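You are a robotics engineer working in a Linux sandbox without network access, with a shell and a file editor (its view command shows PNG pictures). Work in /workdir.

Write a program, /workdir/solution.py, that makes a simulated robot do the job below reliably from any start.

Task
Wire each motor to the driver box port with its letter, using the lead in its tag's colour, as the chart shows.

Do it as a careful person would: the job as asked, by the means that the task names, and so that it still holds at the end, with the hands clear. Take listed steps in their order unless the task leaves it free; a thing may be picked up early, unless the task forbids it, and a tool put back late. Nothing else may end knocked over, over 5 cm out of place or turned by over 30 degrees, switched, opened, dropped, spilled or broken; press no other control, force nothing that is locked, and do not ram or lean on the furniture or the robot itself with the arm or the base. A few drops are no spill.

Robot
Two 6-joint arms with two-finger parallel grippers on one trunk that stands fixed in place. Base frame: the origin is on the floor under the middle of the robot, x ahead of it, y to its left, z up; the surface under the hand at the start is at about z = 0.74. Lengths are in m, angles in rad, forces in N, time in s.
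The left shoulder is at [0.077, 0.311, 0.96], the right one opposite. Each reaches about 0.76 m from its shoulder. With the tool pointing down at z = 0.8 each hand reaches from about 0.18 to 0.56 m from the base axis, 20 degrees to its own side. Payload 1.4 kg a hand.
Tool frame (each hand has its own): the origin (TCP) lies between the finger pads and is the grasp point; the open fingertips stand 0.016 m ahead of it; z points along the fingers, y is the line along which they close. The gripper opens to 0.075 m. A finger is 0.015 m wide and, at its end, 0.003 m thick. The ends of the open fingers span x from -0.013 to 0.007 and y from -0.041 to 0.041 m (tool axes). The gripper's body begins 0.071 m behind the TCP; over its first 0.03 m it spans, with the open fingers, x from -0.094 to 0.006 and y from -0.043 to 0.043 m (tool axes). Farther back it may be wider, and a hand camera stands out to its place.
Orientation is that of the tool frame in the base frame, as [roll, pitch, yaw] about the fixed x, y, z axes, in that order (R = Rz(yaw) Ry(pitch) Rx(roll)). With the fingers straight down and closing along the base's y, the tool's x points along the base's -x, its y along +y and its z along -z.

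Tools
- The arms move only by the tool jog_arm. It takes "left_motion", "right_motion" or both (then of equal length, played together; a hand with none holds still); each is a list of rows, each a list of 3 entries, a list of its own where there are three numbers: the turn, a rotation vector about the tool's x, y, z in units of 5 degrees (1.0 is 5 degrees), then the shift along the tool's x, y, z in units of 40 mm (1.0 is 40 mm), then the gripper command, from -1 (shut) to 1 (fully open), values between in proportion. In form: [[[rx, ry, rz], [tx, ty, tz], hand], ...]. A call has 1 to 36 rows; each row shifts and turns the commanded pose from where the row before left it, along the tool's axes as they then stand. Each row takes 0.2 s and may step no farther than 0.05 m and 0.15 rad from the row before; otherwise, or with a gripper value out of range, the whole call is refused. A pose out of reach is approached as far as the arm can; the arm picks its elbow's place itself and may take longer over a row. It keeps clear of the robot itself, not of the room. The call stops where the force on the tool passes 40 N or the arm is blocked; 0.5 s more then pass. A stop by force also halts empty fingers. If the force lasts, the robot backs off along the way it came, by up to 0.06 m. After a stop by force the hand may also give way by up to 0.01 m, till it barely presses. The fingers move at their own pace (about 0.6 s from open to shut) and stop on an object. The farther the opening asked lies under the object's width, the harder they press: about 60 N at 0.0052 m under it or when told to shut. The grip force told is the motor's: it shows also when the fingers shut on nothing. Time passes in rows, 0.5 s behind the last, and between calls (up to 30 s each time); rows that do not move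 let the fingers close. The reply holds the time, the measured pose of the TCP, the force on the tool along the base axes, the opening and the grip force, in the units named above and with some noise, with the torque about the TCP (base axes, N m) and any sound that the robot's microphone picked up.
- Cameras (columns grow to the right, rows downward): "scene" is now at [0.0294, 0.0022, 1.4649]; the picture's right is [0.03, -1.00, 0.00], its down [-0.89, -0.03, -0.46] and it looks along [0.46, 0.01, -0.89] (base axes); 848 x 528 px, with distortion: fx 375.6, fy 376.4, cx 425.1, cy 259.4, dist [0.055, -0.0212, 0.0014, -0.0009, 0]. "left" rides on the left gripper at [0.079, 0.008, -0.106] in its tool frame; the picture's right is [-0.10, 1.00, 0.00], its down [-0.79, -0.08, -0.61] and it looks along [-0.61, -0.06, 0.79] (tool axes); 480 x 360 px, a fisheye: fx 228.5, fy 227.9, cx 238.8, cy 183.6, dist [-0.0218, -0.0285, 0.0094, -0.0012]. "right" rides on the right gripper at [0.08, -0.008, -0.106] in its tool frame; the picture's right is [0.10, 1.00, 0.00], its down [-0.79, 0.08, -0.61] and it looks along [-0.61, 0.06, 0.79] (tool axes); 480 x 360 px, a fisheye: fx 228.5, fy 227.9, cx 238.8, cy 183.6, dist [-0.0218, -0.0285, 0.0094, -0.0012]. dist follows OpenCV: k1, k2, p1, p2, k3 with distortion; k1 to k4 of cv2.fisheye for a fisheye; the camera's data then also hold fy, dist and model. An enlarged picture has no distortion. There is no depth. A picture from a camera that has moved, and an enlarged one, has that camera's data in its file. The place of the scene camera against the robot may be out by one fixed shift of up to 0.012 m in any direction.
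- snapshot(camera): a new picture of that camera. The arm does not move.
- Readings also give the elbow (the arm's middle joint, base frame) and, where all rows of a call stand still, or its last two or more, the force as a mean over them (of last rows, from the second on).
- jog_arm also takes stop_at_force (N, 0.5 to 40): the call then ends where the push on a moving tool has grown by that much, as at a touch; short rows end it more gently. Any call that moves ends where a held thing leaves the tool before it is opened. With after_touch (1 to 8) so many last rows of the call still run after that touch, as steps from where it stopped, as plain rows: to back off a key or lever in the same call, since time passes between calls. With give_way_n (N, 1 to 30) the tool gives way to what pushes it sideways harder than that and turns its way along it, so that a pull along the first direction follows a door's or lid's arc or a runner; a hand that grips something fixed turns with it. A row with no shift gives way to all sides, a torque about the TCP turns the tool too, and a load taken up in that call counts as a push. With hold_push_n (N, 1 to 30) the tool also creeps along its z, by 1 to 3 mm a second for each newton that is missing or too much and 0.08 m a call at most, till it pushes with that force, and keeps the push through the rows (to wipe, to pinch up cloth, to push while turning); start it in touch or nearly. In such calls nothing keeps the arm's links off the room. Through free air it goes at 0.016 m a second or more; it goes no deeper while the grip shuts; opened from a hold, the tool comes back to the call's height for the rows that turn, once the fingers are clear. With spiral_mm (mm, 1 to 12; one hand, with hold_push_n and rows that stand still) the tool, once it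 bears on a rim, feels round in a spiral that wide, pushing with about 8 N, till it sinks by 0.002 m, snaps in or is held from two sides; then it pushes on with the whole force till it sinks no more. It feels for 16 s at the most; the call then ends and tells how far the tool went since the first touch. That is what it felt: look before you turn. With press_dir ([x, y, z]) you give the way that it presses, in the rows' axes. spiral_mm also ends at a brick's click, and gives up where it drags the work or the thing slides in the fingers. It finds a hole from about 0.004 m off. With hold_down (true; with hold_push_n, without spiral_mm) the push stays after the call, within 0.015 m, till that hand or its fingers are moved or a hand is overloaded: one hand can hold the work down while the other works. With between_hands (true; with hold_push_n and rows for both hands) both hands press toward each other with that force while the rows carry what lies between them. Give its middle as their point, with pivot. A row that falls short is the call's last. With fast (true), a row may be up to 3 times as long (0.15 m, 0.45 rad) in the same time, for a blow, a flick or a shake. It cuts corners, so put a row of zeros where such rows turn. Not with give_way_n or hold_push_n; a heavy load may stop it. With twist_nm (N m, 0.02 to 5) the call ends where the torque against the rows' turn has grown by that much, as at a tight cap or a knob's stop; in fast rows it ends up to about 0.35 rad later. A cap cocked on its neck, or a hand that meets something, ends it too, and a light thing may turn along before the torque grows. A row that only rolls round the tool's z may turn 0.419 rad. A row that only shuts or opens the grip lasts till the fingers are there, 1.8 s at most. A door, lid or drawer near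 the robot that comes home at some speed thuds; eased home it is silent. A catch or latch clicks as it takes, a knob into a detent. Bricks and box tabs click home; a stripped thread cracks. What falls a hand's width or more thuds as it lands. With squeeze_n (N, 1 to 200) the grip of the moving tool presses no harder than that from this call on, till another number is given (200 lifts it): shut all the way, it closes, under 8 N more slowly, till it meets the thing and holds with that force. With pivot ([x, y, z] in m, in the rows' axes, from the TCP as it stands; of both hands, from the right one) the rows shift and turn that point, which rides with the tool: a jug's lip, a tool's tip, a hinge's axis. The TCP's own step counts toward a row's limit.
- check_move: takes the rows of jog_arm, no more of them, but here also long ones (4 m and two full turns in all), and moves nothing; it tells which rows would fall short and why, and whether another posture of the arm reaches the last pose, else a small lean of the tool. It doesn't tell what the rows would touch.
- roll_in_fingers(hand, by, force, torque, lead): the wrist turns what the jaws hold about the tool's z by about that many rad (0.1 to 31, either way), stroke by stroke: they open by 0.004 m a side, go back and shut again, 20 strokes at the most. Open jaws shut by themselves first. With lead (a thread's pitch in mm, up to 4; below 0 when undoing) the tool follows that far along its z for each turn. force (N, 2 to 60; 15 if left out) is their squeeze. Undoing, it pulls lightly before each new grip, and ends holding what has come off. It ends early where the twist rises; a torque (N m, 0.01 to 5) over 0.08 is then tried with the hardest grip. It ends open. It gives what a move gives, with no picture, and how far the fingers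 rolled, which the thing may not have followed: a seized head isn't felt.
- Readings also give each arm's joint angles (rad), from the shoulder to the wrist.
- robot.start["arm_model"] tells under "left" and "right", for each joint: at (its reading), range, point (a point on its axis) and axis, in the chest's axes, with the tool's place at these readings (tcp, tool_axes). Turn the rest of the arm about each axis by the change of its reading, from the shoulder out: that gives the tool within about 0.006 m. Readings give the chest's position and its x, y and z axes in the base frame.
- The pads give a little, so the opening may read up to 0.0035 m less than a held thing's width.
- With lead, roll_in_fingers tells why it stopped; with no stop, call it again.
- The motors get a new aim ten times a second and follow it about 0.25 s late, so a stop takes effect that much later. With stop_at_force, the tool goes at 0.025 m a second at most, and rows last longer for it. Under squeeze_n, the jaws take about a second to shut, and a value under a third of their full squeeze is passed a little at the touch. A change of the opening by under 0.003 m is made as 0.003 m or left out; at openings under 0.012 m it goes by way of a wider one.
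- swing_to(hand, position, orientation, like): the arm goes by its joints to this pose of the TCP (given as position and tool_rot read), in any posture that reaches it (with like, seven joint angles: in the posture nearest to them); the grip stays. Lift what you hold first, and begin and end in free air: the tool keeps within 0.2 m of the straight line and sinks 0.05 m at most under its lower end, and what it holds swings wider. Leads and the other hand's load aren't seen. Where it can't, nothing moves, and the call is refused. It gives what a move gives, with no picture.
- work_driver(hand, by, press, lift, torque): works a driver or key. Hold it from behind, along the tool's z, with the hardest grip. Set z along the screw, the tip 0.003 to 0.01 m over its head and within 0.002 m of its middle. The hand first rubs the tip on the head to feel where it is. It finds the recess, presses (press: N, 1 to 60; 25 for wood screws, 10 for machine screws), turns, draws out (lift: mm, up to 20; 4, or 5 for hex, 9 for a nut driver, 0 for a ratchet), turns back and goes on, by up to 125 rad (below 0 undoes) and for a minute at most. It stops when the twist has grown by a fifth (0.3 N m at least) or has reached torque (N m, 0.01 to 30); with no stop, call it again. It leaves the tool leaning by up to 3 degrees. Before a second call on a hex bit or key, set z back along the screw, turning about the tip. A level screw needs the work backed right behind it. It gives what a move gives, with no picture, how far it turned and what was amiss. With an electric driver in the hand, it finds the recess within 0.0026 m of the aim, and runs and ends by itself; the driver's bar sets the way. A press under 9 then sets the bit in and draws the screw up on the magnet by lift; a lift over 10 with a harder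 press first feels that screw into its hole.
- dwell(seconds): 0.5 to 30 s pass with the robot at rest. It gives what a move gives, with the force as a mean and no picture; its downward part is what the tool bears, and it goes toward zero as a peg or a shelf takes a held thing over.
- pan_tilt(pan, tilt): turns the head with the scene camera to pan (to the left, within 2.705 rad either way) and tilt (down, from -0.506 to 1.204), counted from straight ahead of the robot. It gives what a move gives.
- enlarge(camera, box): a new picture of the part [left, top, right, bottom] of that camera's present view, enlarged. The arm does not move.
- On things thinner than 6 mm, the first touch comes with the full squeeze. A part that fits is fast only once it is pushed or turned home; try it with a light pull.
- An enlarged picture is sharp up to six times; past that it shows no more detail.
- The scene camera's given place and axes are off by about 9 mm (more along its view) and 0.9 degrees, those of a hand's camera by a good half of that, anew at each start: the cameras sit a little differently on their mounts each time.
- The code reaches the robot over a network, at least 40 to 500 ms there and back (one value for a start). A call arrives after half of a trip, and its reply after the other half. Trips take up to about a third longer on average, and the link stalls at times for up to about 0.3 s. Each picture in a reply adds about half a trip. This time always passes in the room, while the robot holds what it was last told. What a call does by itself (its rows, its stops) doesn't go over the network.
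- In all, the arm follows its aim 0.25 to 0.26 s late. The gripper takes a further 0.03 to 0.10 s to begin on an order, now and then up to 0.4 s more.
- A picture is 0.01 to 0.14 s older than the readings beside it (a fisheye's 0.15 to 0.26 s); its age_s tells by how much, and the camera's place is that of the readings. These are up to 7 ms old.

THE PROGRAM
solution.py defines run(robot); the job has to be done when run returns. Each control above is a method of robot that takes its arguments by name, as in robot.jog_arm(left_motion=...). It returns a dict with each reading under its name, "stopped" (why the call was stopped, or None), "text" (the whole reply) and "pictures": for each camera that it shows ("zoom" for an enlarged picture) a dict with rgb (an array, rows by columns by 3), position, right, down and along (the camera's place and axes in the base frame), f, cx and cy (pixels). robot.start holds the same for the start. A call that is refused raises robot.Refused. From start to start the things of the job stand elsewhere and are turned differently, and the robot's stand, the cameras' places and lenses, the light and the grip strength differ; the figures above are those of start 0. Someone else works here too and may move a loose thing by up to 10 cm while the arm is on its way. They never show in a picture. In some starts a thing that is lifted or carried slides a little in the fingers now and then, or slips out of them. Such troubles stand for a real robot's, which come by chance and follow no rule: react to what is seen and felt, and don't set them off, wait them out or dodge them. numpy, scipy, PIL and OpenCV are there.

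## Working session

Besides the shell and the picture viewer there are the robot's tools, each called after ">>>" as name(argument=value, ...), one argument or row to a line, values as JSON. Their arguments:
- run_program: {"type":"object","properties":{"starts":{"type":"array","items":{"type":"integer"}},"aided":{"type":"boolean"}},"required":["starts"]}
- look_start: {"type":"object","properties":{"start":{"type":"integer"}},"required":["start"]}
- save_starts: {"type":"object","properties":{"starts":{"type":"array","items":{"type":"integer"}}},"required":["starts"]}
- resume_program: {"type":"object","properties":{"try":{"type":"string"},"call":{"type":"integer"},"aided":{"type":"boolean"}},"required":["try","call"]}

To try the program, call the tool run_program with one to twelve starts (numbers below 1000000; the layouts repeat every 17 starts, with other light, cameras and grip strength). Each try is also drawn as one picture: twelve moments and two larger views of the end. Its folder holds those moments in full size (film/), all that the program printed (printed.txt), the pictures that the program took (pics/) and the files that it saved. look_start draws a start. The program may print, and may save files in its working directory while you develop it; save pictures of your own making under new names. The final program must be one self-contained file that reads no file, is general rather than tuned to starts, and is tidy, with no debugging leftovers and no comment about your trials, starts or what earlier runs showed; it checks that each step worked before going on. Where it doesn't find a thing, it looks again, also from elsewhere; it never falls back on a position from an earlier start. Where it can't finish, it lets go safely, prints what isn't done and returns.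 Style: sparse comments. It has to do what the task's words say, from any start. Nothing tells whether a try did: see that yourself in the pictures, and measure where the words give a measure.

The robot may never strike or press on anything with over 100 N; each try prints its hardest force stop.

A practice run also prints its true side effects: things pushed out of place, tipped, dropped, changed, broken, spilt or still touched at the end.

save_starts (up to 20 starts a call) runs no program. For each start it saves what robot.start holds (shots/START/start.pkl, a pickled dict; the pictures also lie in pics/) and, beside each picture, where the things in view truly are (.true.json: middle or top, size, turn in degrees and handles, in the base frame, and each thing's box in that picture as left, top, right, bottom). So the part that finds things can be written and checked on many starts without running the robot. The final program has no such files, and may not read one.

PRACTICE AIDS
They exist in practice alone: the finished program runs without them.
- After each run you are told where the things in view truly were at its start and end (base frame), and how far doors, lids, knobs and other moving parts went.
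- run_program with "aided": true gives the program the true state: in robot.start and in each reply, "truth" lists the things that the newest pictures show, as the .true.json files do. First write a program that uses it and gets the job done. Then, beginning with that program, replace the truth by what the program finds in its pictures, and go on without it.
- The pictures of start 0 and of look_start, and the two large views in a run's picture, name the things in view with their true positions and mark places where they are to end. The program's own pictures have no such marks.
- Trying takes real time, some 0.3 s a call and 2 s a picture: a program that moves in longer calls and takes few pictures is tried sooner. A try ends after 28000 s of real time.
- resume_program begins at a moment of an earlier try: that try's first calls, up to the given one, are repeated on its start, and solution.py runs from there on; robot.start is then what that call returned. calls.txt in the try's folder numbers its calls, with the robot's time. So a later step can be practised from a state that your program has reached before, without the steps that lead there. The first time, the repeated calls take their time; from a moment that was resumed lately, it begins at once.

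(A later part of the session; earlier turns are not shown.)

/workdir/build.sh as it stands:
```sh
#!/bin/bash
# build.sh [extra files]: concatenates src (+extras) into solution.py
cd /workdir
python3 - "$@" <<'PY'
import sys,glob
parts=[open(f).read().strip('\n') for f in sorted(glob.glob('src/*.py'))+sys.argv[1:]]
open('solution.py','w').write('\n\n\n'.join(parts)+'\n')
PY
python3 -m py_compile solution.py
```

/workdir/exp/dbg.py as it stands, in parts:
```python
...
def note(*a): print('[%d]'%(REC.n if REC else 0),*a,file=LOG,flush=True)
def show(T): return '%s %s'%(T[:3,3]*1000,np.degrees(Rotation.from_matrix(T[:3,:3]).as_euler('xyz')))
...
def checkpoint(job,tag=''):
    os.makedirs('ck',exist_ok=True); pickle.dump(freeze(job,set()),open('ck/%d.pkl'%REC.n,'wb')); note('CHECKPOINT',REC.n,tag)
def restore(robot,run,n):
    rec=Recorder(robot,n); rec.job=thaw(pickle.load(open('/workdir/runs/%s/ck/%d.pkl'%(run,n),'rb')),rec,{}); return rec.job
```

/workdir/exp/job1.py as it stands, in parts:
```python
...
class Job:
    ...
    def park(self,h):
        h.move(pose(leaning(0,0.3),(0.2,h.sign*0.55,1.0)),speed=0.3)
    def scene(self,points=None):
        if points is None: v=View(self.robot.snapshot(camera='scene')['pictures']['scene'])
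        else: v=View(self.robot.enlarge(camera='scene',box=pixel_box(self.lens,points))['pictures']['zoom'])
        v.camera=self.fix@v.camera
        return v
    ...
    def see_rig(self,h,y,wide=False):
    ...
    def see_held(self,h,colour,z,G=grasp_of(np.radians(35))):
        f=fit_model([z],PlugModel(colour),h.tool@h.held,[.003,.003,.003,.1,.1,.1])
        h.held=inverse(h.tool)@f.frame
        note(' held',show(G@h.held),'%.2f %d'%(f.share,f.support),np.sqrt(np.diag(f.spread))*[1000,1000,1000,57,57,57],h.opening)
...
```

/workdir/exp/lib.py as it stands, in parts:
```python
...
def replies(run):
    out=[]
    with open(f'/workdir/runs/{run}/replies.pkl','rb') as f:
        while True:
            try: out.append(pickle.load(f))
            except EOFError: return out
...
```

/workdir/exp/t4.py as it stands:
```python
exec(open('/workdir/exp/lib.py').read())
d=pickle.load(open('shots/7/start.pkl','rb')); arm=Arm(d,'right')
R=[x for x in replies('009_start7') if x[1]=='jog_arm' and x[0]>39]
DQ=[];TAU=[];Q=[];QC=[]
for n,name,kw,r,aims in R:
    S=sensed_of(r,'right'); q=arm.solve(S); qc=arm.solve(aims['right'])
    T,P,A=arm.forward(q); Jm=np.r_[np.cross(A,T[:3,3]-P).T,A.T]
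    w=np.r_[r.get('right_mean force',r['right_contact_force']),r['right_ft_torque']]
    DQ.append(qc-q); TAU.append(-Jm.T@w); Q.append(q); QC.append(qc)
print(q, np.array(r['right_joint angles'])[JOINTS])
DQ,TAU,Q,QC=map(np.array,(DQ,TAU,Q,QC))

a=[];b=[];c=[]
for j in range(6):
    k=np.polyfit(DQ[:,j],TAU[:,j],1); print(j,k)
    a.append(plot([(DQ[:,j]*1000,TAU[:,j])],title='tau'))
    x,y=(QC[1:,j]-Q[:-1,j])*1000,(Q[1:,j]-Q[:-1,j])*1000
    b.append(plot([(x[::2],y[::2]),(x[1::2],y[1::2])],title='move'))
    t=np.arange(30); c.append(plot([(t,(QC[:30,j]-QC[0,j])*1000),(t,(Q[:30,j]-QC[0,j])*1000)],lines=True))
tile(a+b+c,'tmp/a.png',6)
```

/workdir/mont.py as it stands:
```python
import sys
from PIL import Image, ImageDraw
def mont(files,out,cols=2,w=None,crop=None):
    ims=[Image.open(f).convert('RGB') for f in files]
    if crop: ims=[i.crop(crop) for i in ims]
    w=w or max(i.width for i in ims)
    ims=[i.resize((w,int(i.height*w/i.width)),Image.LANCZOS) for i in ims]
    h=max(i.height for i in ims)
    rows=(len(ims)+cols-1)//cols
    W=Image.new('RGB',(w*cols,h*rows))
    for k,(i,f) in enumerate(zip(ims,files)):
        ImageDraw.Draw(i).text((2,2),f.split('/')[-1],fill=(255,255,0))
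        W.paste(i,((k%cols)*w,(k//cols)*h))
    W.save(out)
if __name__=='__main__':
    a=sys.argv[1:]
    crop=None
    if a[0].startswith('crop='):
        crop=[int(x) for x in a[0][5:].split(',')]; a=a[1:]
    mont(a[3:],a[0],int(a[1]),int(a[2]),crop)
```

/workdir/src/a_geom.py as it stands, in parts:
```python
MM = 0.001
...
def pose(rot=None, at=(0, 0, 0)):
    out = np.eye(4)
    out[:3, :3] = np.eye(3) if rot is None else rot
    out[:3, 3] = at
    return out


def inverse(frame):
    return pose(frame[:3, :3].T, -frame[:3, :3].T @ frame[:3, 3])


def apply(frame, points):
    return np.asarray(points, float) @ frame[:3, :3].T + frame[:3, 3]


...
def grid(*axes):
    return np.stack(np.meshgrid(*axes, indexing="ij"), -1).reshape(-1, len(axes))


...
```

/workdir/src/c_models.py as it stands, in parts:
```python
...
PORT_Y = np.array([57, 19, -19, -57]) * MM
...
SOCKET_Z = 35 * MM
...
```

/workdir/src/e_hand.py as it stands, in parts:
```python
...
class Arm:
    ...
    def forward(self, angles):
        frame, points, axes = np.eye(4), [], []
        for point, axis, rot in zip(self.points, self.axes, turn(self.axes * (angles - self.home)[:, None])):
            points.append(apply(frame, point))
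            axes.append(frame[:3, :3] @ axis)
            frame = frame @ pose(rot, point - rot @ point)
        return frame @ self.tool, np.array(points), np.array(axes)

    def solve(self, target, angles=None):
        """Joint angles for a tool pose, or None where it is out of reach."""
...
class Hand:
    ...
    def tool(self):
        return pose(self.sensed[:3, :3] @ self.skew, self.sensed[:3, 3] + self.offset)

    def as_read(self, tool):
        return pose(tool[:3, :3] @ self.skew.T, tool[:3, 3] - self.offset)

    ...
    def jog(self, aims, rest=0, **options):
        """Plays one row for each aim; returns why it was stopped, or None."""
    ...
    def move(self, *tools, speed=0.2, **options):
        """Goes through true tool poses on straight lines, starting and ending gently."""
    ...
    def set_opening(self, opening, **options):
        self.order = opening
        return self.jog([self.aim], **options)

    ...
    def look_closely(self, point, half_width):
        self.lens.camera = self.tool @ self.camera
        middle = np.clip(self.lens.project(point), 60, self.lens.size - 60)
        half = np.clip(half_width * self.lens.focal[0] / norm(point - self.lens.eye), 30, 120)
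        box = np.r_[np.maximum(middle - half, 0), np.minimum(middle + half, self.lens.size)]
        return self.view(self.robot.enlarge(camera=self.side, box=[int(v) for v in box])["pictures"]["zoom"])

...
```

```bash
cd /workdir; grep -v ' rig \| held ' runs/010_start7/log.txt | cut -c1-200
```

```text
[39] zero [-12.9  -0.3   0.3] [-0.1 -0.  -0.2] aim [-12.6  -1.4  -2.9] [-0.3  0.  -0.2] [-1.8 -0.8  0.6] [ 0.1 -0.3  0. ]
[40] zero [-12.9  -0.3   0.3] [-0.1 -0.  -0.2] aim [-12.6  -1.4  -2.9] [-0.3  0.  -0.2] [-1.7 -0.8  0.7] [ 0.3 -0.4 -0.2]
[41] zero [-12.9  -0.3   0.3] [-0.1 -0.  -0.2] aim [-12.6  -1.4  -2.9] [-0.3  0.  -0.2] [-1.5 -1.   0.6] [0.2 0.  0. ]
[42] zero [-12.8  -0.3   0.3] [-0.1 -0.  -0.2] aim [-12.6  -1.4  -2.9] [-0.3  0.  -0.2] [-1.6 -1.1  0.6] [ 0.4  0.  -0.3]
[43] tiny [-12.8  -0.3   0.3] [-0.1 -0.  -0.2] aim [-12.6  -1.3  -2.9] [-0.3  0.  -0.2] [-2.1 -1.5  1.4] [ 0.1  0.1 -0.4]
[44] tiny [-12.8  -0.3   0.3] [-0.1 -0.  -0.2] aim [-12.6  -1.4  -2.9] [-0.3  0.  -0.2] [-1.5 -1.1  0.4] [ 0.2  0.1 -0.1]
[45] tiny [-12.9  -0.3   0.3] [-0.1 -0.  -0.2] aim [-12.6  -1.3  -2.9] [-0.3  0.  -0.2] [-0.4  0.  -0.1] [0.3 0.  0. ]
[46] tiny [-12.9  -0.3   0.3] [-0.1 -0.  -0.2] aim [-12.6  -1.4  -2.9] [-0.3  0.  -0.2] [-1.7 -0.1  0.8] [ 0.4  0.  -0.1]
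[47] tiny [-12.9  -0.3   0.3] [-0.1 -0.  -0.2] aim [-12.6  -1.3  -2.9] [-0.3  0.  -0.2] [-1.2 -1.1  0.6] [0.3 0.  0.1]
[48] tiny [-12.9  -0.3   0.3] [-0.1 -0.  -0.2] aim [-12.6  -1.4  -2.9] [-0.3  0.  -0.2] [ 0.5 -0.3 -0.2] [0.3 0.2 0.2]
[51] settled [-12.4  -0.7  -0.7] [-0.2 -0.   0.3] aim [-10.2   0.   -2.3] [-0.   0.3  0.3] [-1.9 -0.3 -0.3] [ 0.2 -0.4  0.1]
[52] step [-11.8   1.3   1. ] [-0.1 -0.2  0.5] aim [-10.  -0.   0.] [0. 0. 0.] [-0.6  0.2 -3.7] [ 0.4 -0.9  0.1]
[53]   seen [-11.8   0.1   0.3] [-0.3 -0.2  0.2] aim [-10.   -1.2  -0.7] [-0.1 -0.  -0.3] [-0.6  0.2 -3.7] [ 0.4 -0.9  0.1]
[54] step [-9.3 -0.   1.1] [ 0.1 -0.3 -0. ] aim [-8. -0.  0.] [-0.  0. -0.] [-1.9 -1.2  0.5] [ 0.2 -0.2 -0.1]
[55]   seen [-9.6  1.1  2.1] [ 0.1 -0.3  0.2] aim [-8.4  1.1  1. ] [-0.   0.   0.2] [-1.9 -1.2  0.5] [ 0.2 -0.2 -0.1]
[56] step [-6.9  1.1  2.8] [ 0.2 -0.5  0.1] aim [-6.  0.  0.] [0. 0. 0.] [-2.  -0.3 -0.1] [ 0.1 -0.5 -0.3]
[57]   seen [-6.7  1.6  3. ] [ 0.2 -0.5  0.1] aim [-5.8  0.4  0.2] [ 0.1 -0.1 -0.1] [-2.  -0.3 -0.1] [ 0.1 -0.5 -0.3]
[58] step [-5.7  0.7  2.7] [ 0.  -0.4 -0.2] aim [-4.  0.  0.] [0. 0. 0.] [-2.4 -1.7  1.3] [-0.1 -0.6 -0.4]
[59]   seen [-5.8  0.5  2.4] [ 0.1 -0.4 -0.1] aim [-4.1 -0.1 -0.3] [0.1 0.  0.1] [-2.4 -1.7  1.3] [-0.1 -0.6 -0.4]
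[60] F 2 [-5.2  0.3  2.5] [ 0.1 -0.5  0.1] aim [9.4 2.  8.5] [ 1.  -3.  -0.8] [-1.1  1.2 -0.5] [ 0.2 -0.2 -0.4]
[61]   seen [-5.9  0.2  2.1] [-0.5  0.  -0.5] aim [8.7 1.9 8.1] [ 0.4 -2.5 -1.3] [-1.1  1.2 -0.5] [ 0.2 -0.2 -0.4]
[62] F 4 [-5.1  0.4  2.1] [-0.1 -0.5 -0.1] aim [23.2  3.6 18. ] [ 1.9 -6.  -1.7] [-1.5  3.1 -1.4] [-0.9 -0.5 -0.3]
[63]   seen [-5.   0.1  1.7] [-0.4 -0.5  0.3] aim [23.2  3.3 17.6] [ 1.7 -5.9 -1.3] [-1.5  3.1 -1.4] [-0.9 -0.5 -0.3]
[64] F 6 [-4.5  0.2  1.7] [-0.2 -0.6  0.2] aim [37.6  4.8 28.2] [ 3.  -8.9 -2.8] [-6.1  1.2 -1.6] [-0.4 -0.5 -0.3]
[65]   seen [-5.5  0.2  1.9] [ 0.3 -0.3  0.6] aim [36.6  4.8 28.3] [ 3.5 -8.7 -2.4] [-6.1  1.2 -1.6] [-0.4 -0.5 -0.3]
[66] F 8 [-5.1  0.3  1.9] [ 0.4 -0.2  0.3] aim [49.9  5.7 38.6] [  4.2 -11.8  -3.9] [-14.8  -4.3   1. ] [ 0.6 -0.8  0. ]
[67]   seen [-5.7  0.3  1.9] [ 0.7 -0.4  0.5] aim [49.2  5.7 38.6] [  4.5 -12.   -3.8] [-14.8  -4.3   1. ] [ 0.6 -0.8  0. ]
[68] F 10 [-4.9  0.4  2.2] [ 0.2 -0.5  0.2] aim [62.4  6.3 49.5] [  5.4 -14.7  -5.1] [-15.5  -4.3   0.7] [ 1.  -0.1  0.2]
[69]   seen [-5.2  0.3  1.8] [-0.4 -0.2  0.3] aim [62.1  6.1 49.3] [  4.7 -14.4  -5. ] [-15.5  -4.3   0.7] [ 1.  -0.1  0.2]
[70] F 12 [-4.7  0.5  2. ] [-0.3 -0.2  0.2] aim [75.2  6.1 62. ] [  6.7 -17.5  -6.6] [-12.4   0.4   0.7] [ 0.9 -1.2  0.1]
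[71]   seen [-5.4  0.3  1.8] [ 0.  -0.3  0.3] aim [74.5  5.9 61.8] [  7.  -17.6  -6.4] [-12.4   0.4   0.7] [ 0.9 -1.2  0.1]
[72] F 14 [-4.9  0.4  2.1] [ 0.1 -0.4  0.2] aim [86.7  5.8 74. ] [  8.2 -20.3  -8. ] [-17.1  -1.8   1.3] [ 0.6  0.3 -0.1]
[73]   seen [-5.7  0.4  1.9] [ 0.1 -0.3  0.4] aim [85.8  5.8 73.8] [  8.1 -20.2  -7.8] [-17.1  -1.8   1.3] [ 0.6  0.3 -0.1]
[74] F 16 [-5.   0.4  2.2] [ 0.2 -0.2  0.3] aim [97.4  5.1 86.7] [  9.7 -23.   -9.7] [-19.1  -2.4   0.1] [0.5 0.7 0.3]
[75]   seen [-5.5  0.3  1.9] [-0.3 -0.1 -0. ] aim [96.9  5.  86.4] [  9.5 -22.8 -10. ] [-19.1  -2.4   0.1] [0.5 0.7 0.3]
[76]    SAYS ['stops so far: 1', 'stopped in row 3 (right hand): the arm was blocked; the commanded pose is now the measured one']
[76] F 18 [-21.7  -3.3  -4.4] [-1.3  3.5  1.5] aim [-21.7  -3.3  -4.4] [-1.3  3.5  1.5] [-18.3   1.    0.8] [-0.1  1.7  0.8]
[77]   seen [-18.   -3.2  -4.4] [-0.5  3.3  2.6] aim [-18.   -3.2  -4.4] [-0.5  3.3  2.6] [-18.3   1.    0.8] [-0.1  1.7  0.8]
```

```bash
cd /workdir
cat >> exp/t4.py <<'E'
np.set_printoptions(precision=1)
for i in range(1,32): print(((QC[i]-QC[i-1])*1000)[:4],'|',((Q[i]-Q[i-1])*1000)[:4],'|',(DQ[i]*1000)[:4])
for j in range(6):
    X=np.c_[np.diff(QC[:30,j]),DQ[:29,j],np.ones(29)]; k=np.linalg.lstsq(X,np.diff(Q[:30,j]),rcond=None)[0]
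    print(j,'%.2f %.2f %.1f'%(k[0],k[1],k[2]*1000),'res %.2f'%(np.std(np.diff(Q[:30,j])-X@k)*1000))
E
python3 exp/t4.py | tail -37
```

```text
[-1.   9.4 -6.7 -6.8] | [ 1.4  1.7 -3.2  1.9] | [  1.3   5.6  -4.3 -12.2]
[  4.8 -13.1  27.9 -11.6] | [  2.6  -2.5  25.9 -20.9] | [ 3.4 -5.  -2.3 -3. ]
[  1.   12.6 -32.3  24.8] | [  1.7   2.2 -23.6   9.8] | [  2.7   5.4 -11.1  12. ]
[ -7.1  -2.3   9.5 -14.5] | [-2.8 -0.8  0.6 -0.7] | [-1.7  3.9 -2.2 -1.7]
[ 4.3 -6.1  5.   8.8] | [ 1.5 -1.9 13.1 -6.1] | [  1.   -0.2 -10.3  13.2]
[ 2.  -3.1  0.8 -0.6] | [ 1.3  0.9 -2.9  5.4] | [ 1.6 -4.2 -6.6  7.2]
[ -6.9  12.9 -23.9  15.2] | [ -2.7   0.3 -16.7  14.7] | [ -2.5   8.5 -13.8   7.7]
[  1.4  -0.9   3.8 -10.6] | [-1.2  0.6 -2.9 -1.9] | [ 0.   6.9 -7.2 -1. ]
[  8.  -12.1  23.1  -8.4] | [ 7.4 -1.2 19.9 -8.5] | [ 0.6 -4.  -4.  -0.9]
[-9.7 -5.3 -1.9  7.2] | [-5.1 -3.5  1.6  6.1] | [-4.  -5.7 -7.5  0.2]
[  0.7  14.  -16.6  -2.5] | [  0.4   2.  -15.7  -1.4] | [-3.7  6.3 -8.5 -0.9]
[ -2.6 -11.2  13.   -3.2] | [-5.1 -1.8  2.9 -1.8] | [-1.2 -3.1  1.6 -2.4]
[ 11.   11.7 -10.6   5.3] | [ 5.4  2.  -1.6  2.7] | [ 4.4  6.6 -7.4  0.2]
[ 0.8 -8.2 12.1 -0.3] | [ 3.1 -2.1 12.8 -4.8] | [ 2.   0.5 -8.1  4.6]
[-2.9  8.  -8.2 -1.8] | [-0.8  1.2 -6.5  0.4] | [-0.1  7.4 -9.8  2.4]
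[ -8.4  -1.7  10.2 -11.8] | [-4.3 -0.3  2.2 -3.5] | [-4.2  6.  -1.8 -5.8]
[  0.8 -12.    7.6  -0. ] | [ 1.8 -3.5 11.6 -6.2] | [-5.2 -2.4 -5.8  0.4]
[10.   5.1 -0.6  4.7] | [ 2.9  1.  -1.2  8.2] | [ 1.9  1.8 -5.3 -3. ]
[ -9.7   3.  -21.9  21. ] | [ -5.1   0.3 -14.    6.2] | [ -2.8   4.5 -13.2  11.8]
[  3.2   4.5   4.  -16.8] | [ 3.9  0.8 -8.2  2.2] | [-3.6  8.1 -1.  -7.2]
[  3.9  -8.6  22.1 -14.9] | [ -0.3  -0.5  21.3 -17.3] | [ 0.6  0.  -0.3 -4.8]
[ -0.5  15.  -37.   36.9] | [  1.7   6.  -29.5  27.3] | [-1.6  9.  -7.7  4.8]
[  5.8 -14.   25.  -14.9] | [ -0.2  -2.4  23.6 -13.4] | [ 4.3 -2.6 -6.3  3.3]
[ -9.9  10.    1.1 -20.3] | [ -5.    0.9   0.6 -19.4] | [-0.6  6.5 -5.8  2.3]
[ 2.1 -3.  -3.6  9.5] | [ 1.8 -0.7  2.9  0.1] | [ -0.4   4.1 -12.3  11.8]
[-5.4 -0.   2.5 -6.7] | [-2.4  1.1 -2.   2.2] | [-3.4  3.  -7.8  2.9]
[ 5.5 -9.9 -4.3 20.1] | [ 3.3 -0.4 -7.4 23. ] | [-1.2 -6.5 -4.7 -0. ]
[ -2.4  14.6 -22.8  11. ] | [ -1.8   1.7 -19.7   4. ] | [-1.8  6.5 -7.8  7. ]
[  3.5  -0.9  25.3 -32.4] | [  0.   -1.   17.3 -21.5] | [ 1.6  6.5  0.2 -3.9]
[ -9.  -24.1  20.6  -0.2] | [ -4.5 -12.8  25.7  -8.5] | [-2.8 -4.7 -4.9  4.4]
[ 25.4  11.   -8.6 -12.4] | [18.6 -1.1 -8.1 -4.4] | [ 3.9  7.4 -5.4 -3.7]
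0 0.57 0.38 0.2 res 1.38
1 0.23 0.15 -0.4 res 1.01
2 0.84 1.01 6.3 res 2.91
3 0.72 0.78 -1.3 res 4.64
4 0.55 0.55 0.1 res 2.52
5 0.63 0.57 -0.5 res 2.22
```

```bash
cd /workdir && cat > exp/e6.py <<'E'
def run(robot):
    J=restore(robot,'009_start7',38); h=J.hands['right']
    h.move(pose(at=(-0.02,0,0))@h.tool)
    q0=h.arm.solve(h.aim)
    def rep(tag,qc): note(tag,(qc-q0)*1000,(h.arm.solve(h.sensed,q0)-q0)*1000, (h.sensed[:3,3]-h.arm.forward(q0)[0][:3,3])*1000)
    for s in list(range(0,22,2))+list(range(18,-22,-2))+list(range(-18,2,2)):
        qc=q0+s*MM*np.array([0.5,1,1,1,1,1]); h.jog([h.arm.forward(qc)[0]]); rep('ramp',qc)
    rng=np.random.default_rng(1)
    A=np.array([6,13,13,13,10,9])*MM
    for k in range(10):
        qc=q0+rng.normal(size=6)*0.02; h.jog([h.arm.forward(qc)[0]])
        amps=[1,-.85,.7,-.55,.4,-.25,.1,0]
        h.jog([h.arm.forward(q0+a*A)[0] for a in amps for _ in range(1 if k<5 else 2)]); rep('degauss',q0)
    for k in range(10):
        qc=q0+rng.normal(size=6)*0.02; h.jog([h.arm.forward(qc)[0]])
        h.jog([h.arm.forward(q0-a*A)[0] for a in [1,2,2.5,2.5,2,1.5,1.1,.8,.5,.3,.15,0]]); rep('oneside',q0)
E
./build.sh exp/dbg.py exp/job1.py exp/e6.py
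```

```text
(no output)
```

>>> resume_program(
  try="009_start7",
  call=38,
)

```text
start 7: the program ran to its end; ended at 153 s after 82 calls; force stops 0; side effects: rig green lead is still touched; picture: runs/011_start7/film.png
truly, at the start (base frame, m): red lead middle [0.573, -0.321, 0.743]; red plug middle [0.676, -0.314, 0.746], turned -103.0 degrees; red plug middle [0.663, -0.373, 0.746], turned -103.0 degrees; yellow lead middle [0.412, 0.503, 0.743]; yellow plug middle [0.512, 0.474, 0.746], turned -123.0 degrees; yellow plug middle [0.479, 0.424, 0.746], turned -123.0 degrees; green lead middle [0.424, -0.5, 0.743]; green plug middle [0.524, -0.474, 0.746], turned -59.0 degrees; green plug middle [0.493, -0.423, 0.746], turned -59.0 degrees; blue lead middle [0.58, 0.343, 0.743]; blue plug middle [0.677, 0.308, 0.746], turned -93.0 degrees; blue plug middle [0.681, 0.368, 0.746], turned -93.0 degrees
truly, at the end (base frame, m): red lead middle [0.573, -0.321, 0.743]; yellow lead middle [0.412, 0.503, 0.743]; yellow plug middle [0.512, 0.474, 0.746], turned -123.0 degrees; yellow plug middle [0.479, 0.424, 0.746], turned -123.0 degrees; green lead middle [0.358, -0.098, 0.753]; green plug middle [0.417, -0.21, 0.746], turned -140.0 degrees; green plug middle [0.466, -0.058, 0.781], turned -91.0 degrees; blue lead middle [0.58, 0.343, 0.743]; blue plug middle [0.677, 0.308, 0.746], turned -93.0 degrees; blue plug middle [0.681, 0.368, 0.746], turned -93.0 degrees; wiring chart middle [0.728, 0.034, 0.873], turned -98.0 degrees
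```

```bash
cd /workdir; cat runs/011_start7/log.txt | cut -c1-200
```

```text
[40] ramp [0. 0. 0. 0. 0. 0.] [-6.2  9.   1.8  3.  -6.7 -9. ] [-1.6 -3.6 -4.8]
[41] ramp [1. 2. 2. 2. 2. 2.] [-4.6  4.5 13.6 -5.8 -7.2 -8. ] [-3.4 -3.8 -5.4]
[42] ramp [2. 4. 4. 4. 4. 4.] [-1.6  4.3 12.2 -0.5 -1.7 -0.8] [-4.2 -3.5 -5.2]
[43] ramp [3. 6. 6. 6. 6. 6.] [-0.5  4.3 18.4 -5.4 -1.7  0.6] [-5.5 -3.7 -6.5]
[44] ramp [4. 8. 8. 8. 8. 8.] [-1.2  4.6 13.7  4.5 -1.2  4.1] [-5.7 -4.2 -6. ]
[45] ramp [ 5. 10. 10. 10. 10. 10.] [ 1.5  5.3 12.5 10.9  2.2  4. ] [-7.  -4.3 -6.3]
[46] ramp [ 6. 12. 12. 12. 12. 12.] [ 0.3  4.2 20.1  2.   0.5  2.2] [-7.4 -5.  -7.3]
[47] ramp [ 7. 14. 14. 14. 14. 14.] [ 3.8  3.9 22.6  4.7  7.4  9.4] [-8.9 -5.2 -7.8]
[48] ramp [ 8. 16. 16. 16. 16. 16.] [ 4.6  6.8 22.5 11.4  8.7 10.4] [-10.7  -6.2  -9.4]
[49] ramp [ 9. 18. 18. 18. 18. 18.] [ 8.3  7.7 22.7 12.  17.6 18.8] [-11.1  -5.9  -9.6]
[50] ramp [10. 20. 20. 20. 20. 20.] [ 7.3  8.2 26.9 13.7 16.1 17. ] [-12.7  -7.4 -11. ]
[51] ramp [ 9. 18. 18. 18. 18. 18.] [ 4.8 11.4 23.5 14.7 15.9 16. ] [-11.8  -8.1 -11.6]
[52] ramp [ 8. 16. 16. 16. 16. 16.] [ 6.3 14.2 16.6 20.9 15.  17. ] [-11.6  -6.9 -11.4]
[53] ramp [ 7. 14. 14. 14. 14. 14.] [ 4.7 11.4 19.2  9.5 14.5 14.8] [ -9.5  -6.3 -10.2]
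[54] ramp [ 6. 12. 12. 12. 12. 12.] [ 7.5 11.6 15.9 11.  15.9 15.1] [-9.3 -4.9 -9.5]
[55] ramp [ 5. 10. 10. 10. 10. 10.] [ 7.6 13.1 12.1 13.6 16.4 14.4] [-8.8 -4.6 -9.3]
[56] ramp [4. 8. 8. 8. 8. 8.] [ 6.2 12.7 11.3  9.1 14.2  8. ] [-7.5 -4.3 -8.7]
[57] ramp [3. 6. 6. 6. 6. 6.] [ 2.9  8.7 11.4  8.4  7.2  7.9] [-6.6 -4.1 -7.2]
[58] ramp [2. 4. 4. 4. 4. 4.] [ 4.6  6.6 10.8  8.5  7.4  3.4] [-6.5 -3.3 -6.1]
[59] ramp [1. 2. 2. 2. 2. 2.] [ 3.8  6.3 10.8 -0.9  9.3  5. ] [-4.3 -2.5 -5.3]
[60] ramp [0. 0. 0. 0. 0. 0.] [1.5 6.2 4.8 4.2 6.1 2.7] [-3.1 -2.4 -4.1]
[61] ramp [-1. -2. -2. -2. -2. -2.] [ 0.4  4.2  4.1  2.3 -0.8 -0.7] [-2.5 -1.4 -3.1]
[62] ramp [-2. -4. -4. -4. -4. -4.] [-1.7  2.4  4.2 -6.2 -1.3 -1.4] [-0.2 -0.9 -1.8]
[63] ramp [-3. -6. -6. -6. -6. -6.] [-2.   2.3 -0.3 -2.   0.   0. ] [ 0.6 -0.7 -0.8]
[64] ramp [-4. -8. -8. -8. -8. -8.] [ -1.6  -1.6   0.8 -12.8  -3.6  -5.7] [2.5 1.3 1.3]
[65] ramp [ -5. -10. -10. -10. -10. -10.] [-3.9 -4.8 -5.3 -8.  -4.7 -7.3] [4.4 1.5 4. ]
[66] ramp [ -6. -12. -12. -12. -12. -12.] [ -4.4  -6.7  -8.1 -12.9 -11.9 -13.3] [6.  3.5 5.8]
[67] ramp [ -7. -14. -14. -14. -14. -14.] [ -7.7  -7.8 -11.3  -9.8 -13.8 -13.9] [7.2 2.8 6.9]
[68] ramp [ -8. -16. -16. -16. -16. -16.] [ -4.3  -8.4 -13.2 -13.9 -10.7 -12.3] [8.1 4.8 8.1]
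[69] ramp [ -9. -18. -18. -18. -18. -18.] [ -8.5  -8.5 -21.5  -7.3 -13.4 -14.7] [10.2  4.3  9.9]
[70] ramp [-10. -20. -20. -20. -20. -20.] [ -8.7 -17.9 -12.3 -23.1 -17.4 -18.4] [11.4  5.6 12.7]
[71] ramp [ -9. -18. -18. -18. -18. -18.] [ -8.4 -17.4 -16.2 -15.  -17.7 -18.2] [10.9  5.5 12.9]
[72] ramp [ -8. -16. -16. -16. -16. -16.] [ -7.3 -18.5  -9.5 -19.4 -15.9 -17.8] [ 9.7  5.  11.9]
[73] ramp [ -7. -14. -14. -14. -14. -14.] [ -6.  -18.7  -6.1 -19.2 -16.4 -14.8] [ 8.3  5.  11. ]
[74] ramp [ -6. -12. -12. -12. -12. -12.] [ -7.1 -17.6  -2.3 -21.6 -16.2 -14.9] [7.7 3.9 9.6]
[75] ramp [ -5. -10. -10. -10. -10. -10.] [ -8.9 -18.7   0.6 -17.1 -10.1 -12.7] [7.  1.3 9.1]
[76] ramp [-4. -8. -8. -8. -8. -8.] [ -5.7 -17.7   1.2 -18.3  -9.6 -11.6] [6.2 2.5 8.6]
[77] ramp [-3. -6. -6. -6. -6. -6.] [ -4.3 -16.4   1.4 -12.2  -9.2 -12.2] [4.5 2.  7.5]
[78] ramp [-2. -4. -4. -4. -4. -4.] [ -3.7 -14.8   4.5  -5.9  -3.8  -3.9] [2.4 0.2 5.6]
[79] ramp [-1. -2. -2. -2. -2. -2.] [ -3.5 -13.7  10.6 -13.6  -4.7  -5.7] [ 1.7 -0.1  4. ]
[80] ramp [0. 0. 0. 0. 0. 0.] [ -2.9 -11.6   7.9  -6.5  -4.1  -5.7] [ 0.8 -0.5  3.3]
[82] degauss [0. 0. 0. 0. 0. 0.] [-0.6 -1.3  7.4 -3.5  0.4 -1.4] [-1.3 -1.4 -1.2]
[84] degauss [0. 0. 0. 0. 0. 0.] [-1.7 -2.6  9.1 -8.  -0.2 -1.9] [-0.6 -1.4 -0.8]
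[86] degauss [0. 0. 0. 0. 0. 0.] [ 1.1  3.  -5.4  5.7  1.1  2. ] [ 0.   0.5 -0.2]
[88] degauss [0. 0. 0. 0. 0. 0.] [ 0.7 -0.9  3.6  3.1 -0.6  0.6] [-1.8 -0.7 -0.8]
[90] degauss [0. 0. 0. 0. 0. 0.] [ 1.2 -4.9  6.1 -2.1 -1.6  3.3] [-1.2  0.3  0.6]
[92] degauss [0. 0. 0. 0. 0. 0.] [ 0.4  0.8 -5.3  7.5  0.8 -0.5] [0.1 0.1 0.6]
[94] degauss [0. 0. 0. 0. 0. 0.] [ 1.5 -2.3 -0.3  2.4  3.4  3. ] [-0.1  0.2  1. ]
[96] degauss [0. 0. 0. 0. 0. 0.] [-1.6  3.4 -6.6  5.2 -0.5 -3.3] [ 0.9 -0.3 -0.1]
[98] degauss [0. 0. 0. 0. 0. 0.] [-1.2 -1.4  2.2  5.8 -1.1 -2.4] [-1.4 -1.5 -0.4]
[100] degauss [0. 0. 0. 0. 0. 0.] [ 1.4 -2.8  3.6  4.1  1.6  4.5] [-1.7 -0.5  0. ]
[102] oneside [0. 0. 0. 0. 0. 0.] [-2.3 -8.1 -4.6  2.7 -2.  -2.6] [2.5 0.7 4.6]
[104] oneside [0. 0. 0. 0. 0. 0.] [ -4.8 -10.2  -0.5   1.6  -4.5  -1.8] [ 2.1 -0.4  4.4]
[106] oneside [0. 0. 0. 0. 0. 0.] [-2.3 -6.5 -3.1  2.5 -1.3 -1.7] [1.9 0.2 3.5]
[108] oneside [0. 0. 0. 0. 0. 0.] [-3.  -6.9 -1.5  2.6 -4.9 -1.9] [1.3 0.1 3.1]
[110] oneside [0. 0. 0. 0. 0. 0.] [ -4.  -10.3   4.2  -6.6  -2.1  -7.3] [ 2.2 -0.6  3.8]
[112] oneside [0. 0. 0. 0. 0. 0.] [-3.5 -9.5  4.5 -4.1 -2.6 -2.5] [ 1.4 -0.6  3.2]
[114] oneside [0. 0. 0. 0. 0. 0.] [-5.2 -8.6  1.2 -2.2 -1.5 -1.4] [ 2.4 -1.   3.6]
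[116] oneside [0. 0. 0. 0. 0. 0.] [-2.6 -5.1 -0.4 -2.3 -4.1 -6.4] [1.6 0.2 2.4]
[118] oneside [0. 0. 0. 0. 0. 0.] [ -3.  -10.    4.6  -9.8  -2.3  -5.6] [2.4 0.2 3.8]
[120] oneside [0. 0. 0. 0. 0. 0.] [-4.4 -8.9  1.1 -6.6 -6.7 -7.4] [2.7 0.4 3.9]
```

```bash
cd /workdir
cat > exp/e7.py <<'E'
K=np.array([80,80,80,10,10,10.])
def loaded(h,tool,force,point):
    q=h.arm.solve(h.as_read(tool)); T,P,A=h.arm.forward(q)
    tau=np.cross(A,point-h.offset-P)@force
    return h.arm.forward(q+tau/K)[0]
def run(robot):
    J=restore(robot,'009_start7',38); h=J.hands['right']; y=PORT_Y[3]; colour='green'
    seat=J.rig@pose(at=(-13*MM,y,SOCKET_Z))
    def at(back): return seat@pose(at=(-back,0,0))@inverse(h.held)
    def now(): return inverse(seat)@h.tool@h.held
    def rep(tag): note(tag,show(now()),'aim',show(inverse(seat)@pose(h.aim[:3,:3]@h.skew,h.aim[:3,3]+h.offset)@h.held),h.force,np.array(h.reply['right_ft_torque'])*10)
    trim=(h.aim[:3,3]-h.sensed[:3,3])*(0,1,1)
    for back in (0.011,0.009,0.008,0.007,0.006,0.005,0.004,0.003,0.002,0.001,0):
        h.jog([pose(at=trim)@h.as_read(at(back))]); rep('step')
        trim-=0.8*now()[:3,3]*(0,1,1)
        if back in (0.008,0.004,0): J.see_rig(h,y); rep('  seen')
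    for F in (2,4,7,10,13,15):
        d=-now()[0,3]
        goal=at(max(d-0.001,0))
        h.jog([pose(at=trim)@loaded(h,goal,F*seat[:3,0],apply(goal@h.held,(0.021,0,0)))],rest=2); rep('F %d'%F)
        z=J.see_rig(h,y); J.see_held(h,colour,z); rep('  seen')
        if 'click' in h.reply['text']: break
    checkpoint(J)
    h.move(h.tool,speed=0.15); rep('relaxed'); z=J.see_rig(h,y); J.see_held(h,colour,z); rep('  seen')
    h.set_opening(0.028)
    h.move(pose(at=(-0.03,0,0.04))@h.tool,speed=0.08)
    h.look_closely(seat[:3,3],0.03)
    J.park(h)
    J.scene(apply(J.rig,grid((-0.1,0.05),(-0.15,0.05),[0])))
E
./build.sh exp/dbg.py exp/job1.py exp/e7.py
```

```text
(no output)
```

>>> resume_program(
  try="009_start7",
  call=38,
)

```text
start 7: the program ran to its end; ended at 67 s after 33 calls; force stops 0; side effects: none; picture: runs/012_start7/film.png
truly, at the start (base frame, m): red lead middle [0.573, -0.321, 0.743]; red plug middle [0.676, -0.314, 0.746], turned -103.0 degrees; red plug middle [0.663, -0.373, 0.746], turned -103.0 degrees; yellow lead middle [0.412, 0.503, 0.743]; yellow plug middle [0.512, 0.474, 0.746], turned -123.0 degrees; yellow plug middle [0.479, 0.424, 0.746], turned -123.0 degrees; green lead middle [0.424, -0.5, 0.743]; green plug middle [0.524, -0.474, 0.746], turned -59.0 degrees; green plug middle [0.493, -0.423, 0.746], turned -59.0 degrees; blue lead middle [0.58, 0.343, 0.743]; blue plug middle [0.677, 0.308, 0.746], turned -93.0 degrees; blue plug middle [0.681, 0.368, 0.746], turned -93.0 degrees
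truly, at the end (base frame, m): red lead middle [0.573, -0.321, 0.743]; red plug middle [0.676, -0.314, 0.746], turned -103.0 degrees; red plug middle [0.663, -0.373, 0.746], turned -103.0 degrees; yellow lead middle [0.412, 0.503, 0.743]; yellow plug middle [0.512, 0.474, 0.746], turned -123.0 degrees; yellow plug middle [0.479, 0.424, 0.746], turned -123.0 degrees; green lead middle [0.369, -0.119, 0.743]; green plug middle [0.417, -0.243, 0.746], turned -147.0 degrees; green plug middle [0.482, -0.059, 0.746], turned -82.0 degrees; blue lead middle [0.58, 0.343, 0.743]; blue plug middle [0.677, 0.308, 0.746], turned -93.0 degrees; blue plug middle [0.681, 0.368, 0.746], turned -93.0 degrees
```

```bash
cd /workdir; grep -v ' rig \| held ' runs/012_start7/log.txt | cut -c1-200
```

```text
[39] step [-12.3  -1.1  -0.9] [-0.  -0.  -0.2] aim [-11.   -1.1  -3.3] [-0.  0. -0.] [ 3.2  2.5 -2.2] [-0.3 -0.3 -0.4]
[40] step [-9.4  0.5  0.1] [ 0.  -0.3 -0.2] aim [-9.  -0.3 -2.5] [-0.  0. -0.] [-3.  -1.8  1.3] [ 0.2 -0.3 -0.2]
[41] step [-9.3  0.4  0.1] [ 0.  -0.3 -0.2] aim [-8.  -0.6 -2.6] [-0.  0. -0.] [-2.2 -1.8  1.1] [ 0.1 -0.4 -0.5]
[42]   seen [-9.6  0.7  0.1] [ 0.  -0.4 -0.2] aim [-8.3 -0.3 -2.6] [-0.  -0.1  0. ] [-2.2 -1.8  1.1] [ 0.1 -0.4 -0.5]
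[43] step [-8.3 -1.   0. ] [-0.2 -0.4 -0.3] aim [-7.  -0.9 -2.7] [-0.  0. -0.] [-2.2 -1.6  0.5] [ 0.2 -0.1 -0.5]
[44] step [-7.1  0.7 -0.4] [-0.1 -0.3 -0.1] aim [-6.  -0.1 -2.7] [-0.  0. -0.] [-8.6 -5.5  1.8] [ 0.5 -1.2  0. ]
[45] step [-6.6 -0.2 -0. ] [-0.1 -0.3 -0.1] aim [-5.  -0.7 -2.4] [-0.  0. -0.] [-1.8 -1.7  0.8] [ 0.  -0.1 -0.4]
[46] step [-6.6 -0.4 -0. ] [-0.2 -0.1 -0.1] aim [-4.  -0.5 -2.4] [-0.  0. -0.] [-4.7 -3.1  0. ] [ 0.3 -0.4 -0.2]
[47]   seen [-6.6 -0.6 -0.2] [-0.2 -0.2 -0.1] aim [-4.  -0.7 -2.5] [ 0.  -0.1 -0.1] [-4.7 -3.1  0. ] [ 0.3 -0.4 -0.2]
[48] step [-6.1 -0.7 -0.1] [-0.3 -0.2 -0.3] aim [-3.  -0.2 -2.3] [0. 0. 0.] [-2.3  0.1  0.6] [-0.3 -0.8 -0.3]
[49] step [-6.1 -0.7 -0.1] [-0.3 -0.2 -0.3] aim [-2.   0.4 -2.2] [0. 0. 0.] [-2.9 -1.1  0.4] [ 0.3 -0.9 -0.5]
[50] step [-5.9 -0.6 -0. ] [-0.3  0.3  0. ] aim [-1.   0.9 -2.2] [0. 0. 0.] [-3.8 -1.4  1.6] [ 0.3 -0.9 -0.6]
[51] step [-5.8 -0.4  0.2] [-0.5  0.6 -0. ] aim [ 0.   1.4 -2.2] [0. 0. 0.] [-4.3 -2.2  2. ] [-0.4 -0.8 -0.8]
[52]   seen [-5.9 -0.3  0.1] [-0.5  0.6  0. ] aim [-0.1  1.5 -2.2] [-0.1  0.   0. ] [-4.3 -2.2  2. ] [-0.4 -0.8 -0.8]
[53] F 2 [-4.7  0.2 -0. ] [-0.2 -0.1 -0.2] aim [9.3 3.7 6.2] [ 0.9 -3.  -0.8] [1.5 2.2 0.4] [ 0.7 -0.1  0.1]
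[54]   seen [-4.3  0.1 -0.4] [ 0.   0.3 -0.2] aim [9.7 3.5 5.8] [ 1.2 -2.7 -0.9] [1.5 2.2 0.4] [ 0.7 -0.1  0.1]
[55] F 4 [-3.4  0.2 -0.3] [ 0.1  0.  -0.2] aim [24.7  5.4 15.5] [ 2.  -6.  -1.7] [-2.7  0.4 -0.6] [-0.5  1.6 -0.6]
[56]   seen [-4.5  0.1 -0.2] [-0.2  0.2 -0.2] aim [23.5  5.3 15.6] [ 1.7 -5.8 -1.7] [-2.7  0.4 -0.6] [-0.5  1.6 -0.6]
[57] F 7 [-3.5  0.1  0.1] [-0.2  0.  -0.2] aim [44.6  7.1 30.7] [  3.6 -10.4  -3.3] [-4.1  1.7 -1. ] [-0.6  2.6 -0.5]
[58]   seen [-4.4  0.1 -0.2] [-0.2  0.1  0.3] aim [43.7  7.1 30.5] [  3.5 -10.4  -2.8] [-4.1  1.7 -1. ] [-0.6  2.6 -0.5]
[59] F 10 [-2.6  0.5 -0.1] [ 0.  -0.3 -0.2] aim [63.9  7.9 47.2] [  5.4 -14.7  -5.1] [-12.2  -2.4   0.5] [ 0.4  1.2 -0.2]
[60]   seen [-3.5  0.2 -0.3] [-0.5 -0.2 -0.6] aim [63.   7.7 47. ] [  5.  -14.6  -5.5] [-12.2  -2.4   0.5] [ 0.4  1.2 -0.2]
[61] F 13 [-1.1  0.4 -0.2] [-0.3 -0.7 -0.4] aim [83.2  7.5 65.7] [  7.4 -19.   -7.2] [-13.   -0.3  -0.6] [-0.1  0.9 -0.5]
[62]   seen [-1.5  0.3 -0.5] [-0.3 -0.7 -0.3] aim [82.8  7.3 65.5] [  7.3 -19.1  -7.1] [-13.   -0.3  -0.6] [-0.1  0.9 -0.5]
[63] F 15 [-0.3  0.7 -0.6] [-0.1 -0.8 -0.4] aim [96.9  6.6 78.7] [  8.8 -21.8  -8.8] [-19.5  -3.3  -0.8] [ 0.1  0.4 -0.2]
[64]   seen [-1.3  0.3 -0.5] [ 0.1 -0.6 -0.6] aim [95.8  6.3 78.6] [  9.1 -21.6  -8.9] [-19.5  -3.3  -0.8] [ 0.1  0.4 -0.2]
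[64] CHECKPOINT 64 
[65] relaxed [-6.6  0.2 -1. ] [-0.1  0.2 -0.3] aim [-1.3  0.3 -0.5] [ 0.1 -0.6 -0.6] [2.3 1.6 1.4] [0.3 0.2 0.7]
[66]   seen [-1.7  0.4 -0.3] [-0.4 -0.  -0.8] aim [3.6 0.4 0.1] [-0.1 -0.8 -1.1] [2.3 1.6 1.4] [0.3 0.2 0.7]
```

```bash
cd /workdir && grep ' rig \| held ' runs/012_start7/log.txt | cut -c1-200; ls runs/012_start7/p; python3 mont.py tmp/a.png 4 480 runs/012_start7/p/00{42,52,58,62,64,66,69}*.jpg
```

```text
[42]  rig 0.68 79 [-20.6  16.9   6.4] [-1.6 -2.7 -0.7]
[47]  rig 0.69 83 [-20.6  16.7   6.3] [-1.6 -2.8 -0.6]
[52]  rig 0.61 72 [-20.7  16.9   6.2] [-1.5 -2.7 -0.7]
[54]  rig 0.64 79 [-20.7  16.7   6.1] [-1.5 -2.6 -0.7]
[54]  held [ 0.4  0.1 -0.5] [ 0.7 -0.6  0.4] 0.97 39 [1.  0.3 0.4 1.  0.4 1.2] 0.0149
[56]  rig 0.63 78 [-21.4  16.6   6.1] [-1.5 -2.5 -0.9]
[56]  held [-0.   0.1 -0.4] [ 0.5 -0.5  0.3] 0.90 36 [1.  0.3 0.4 1.  0.4 1.2] 0.0149
[58]  rig 0.63 78 [-22.4  16.5   5.9] [-1.5 -2.4 -1. ]
[58]  held [ 0.   0.2 -0.4] [ 0.5 -0.6  0.6] 1.00 39 [1.  0.3 0.4 1.  0.4 1.2] 0.0149
[60]  rig 0.62 77 [-23.3  16.3   5.7] [-1.5 -2.2 -1.1]
[60]  held [ 0.1  0.1 -0.4] [ 0.  -0.6  0.2] 1.00 40 [0.9 0.3 0.4 1.  0.4 1.2] 0.0149
[62]  rig 0.65 82 [-24.1  16.2   5.6] [-1.4 -2.  -1.3]
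[62]  held [ 0.6  0.1 -0.5] [ 0.2 -1.   0.2] 0.90 36 [0.9 0.3 0.4 1.  0.4 1.2] 0.0149
[64]  rig 0.67 84 [-24.8  15.9   5.5] [-1.4 -2.1 -1.4]
[64]  held [ 0.2  0.1 -0.4] [ 0.5 -0.6  0.1] 1.00 40 [0.9 0.3 0.4 1.  0.4 1.2] 0.0149
[66]  rig 0.68 80 [-20.   16.1   6.2] [-1.4 -2.3 -0.7]
[66]  held [ 0.3  0.1 -0.4] [-0.  -0.7  0.1] 1.00 40 [0.9 0.3 0.4 1.  0.4 1.2] 0.0149
0042_right.jpg
0047_right.jpg
0052_right.jpg
0054_right.jpg
0056_right.jpg
0058_right.jpg
0060_right.jpg
0062_right.jpg
0064_right.jpg
0066_right.jpg
0069_right.jpg
0071_scene.jpg
```

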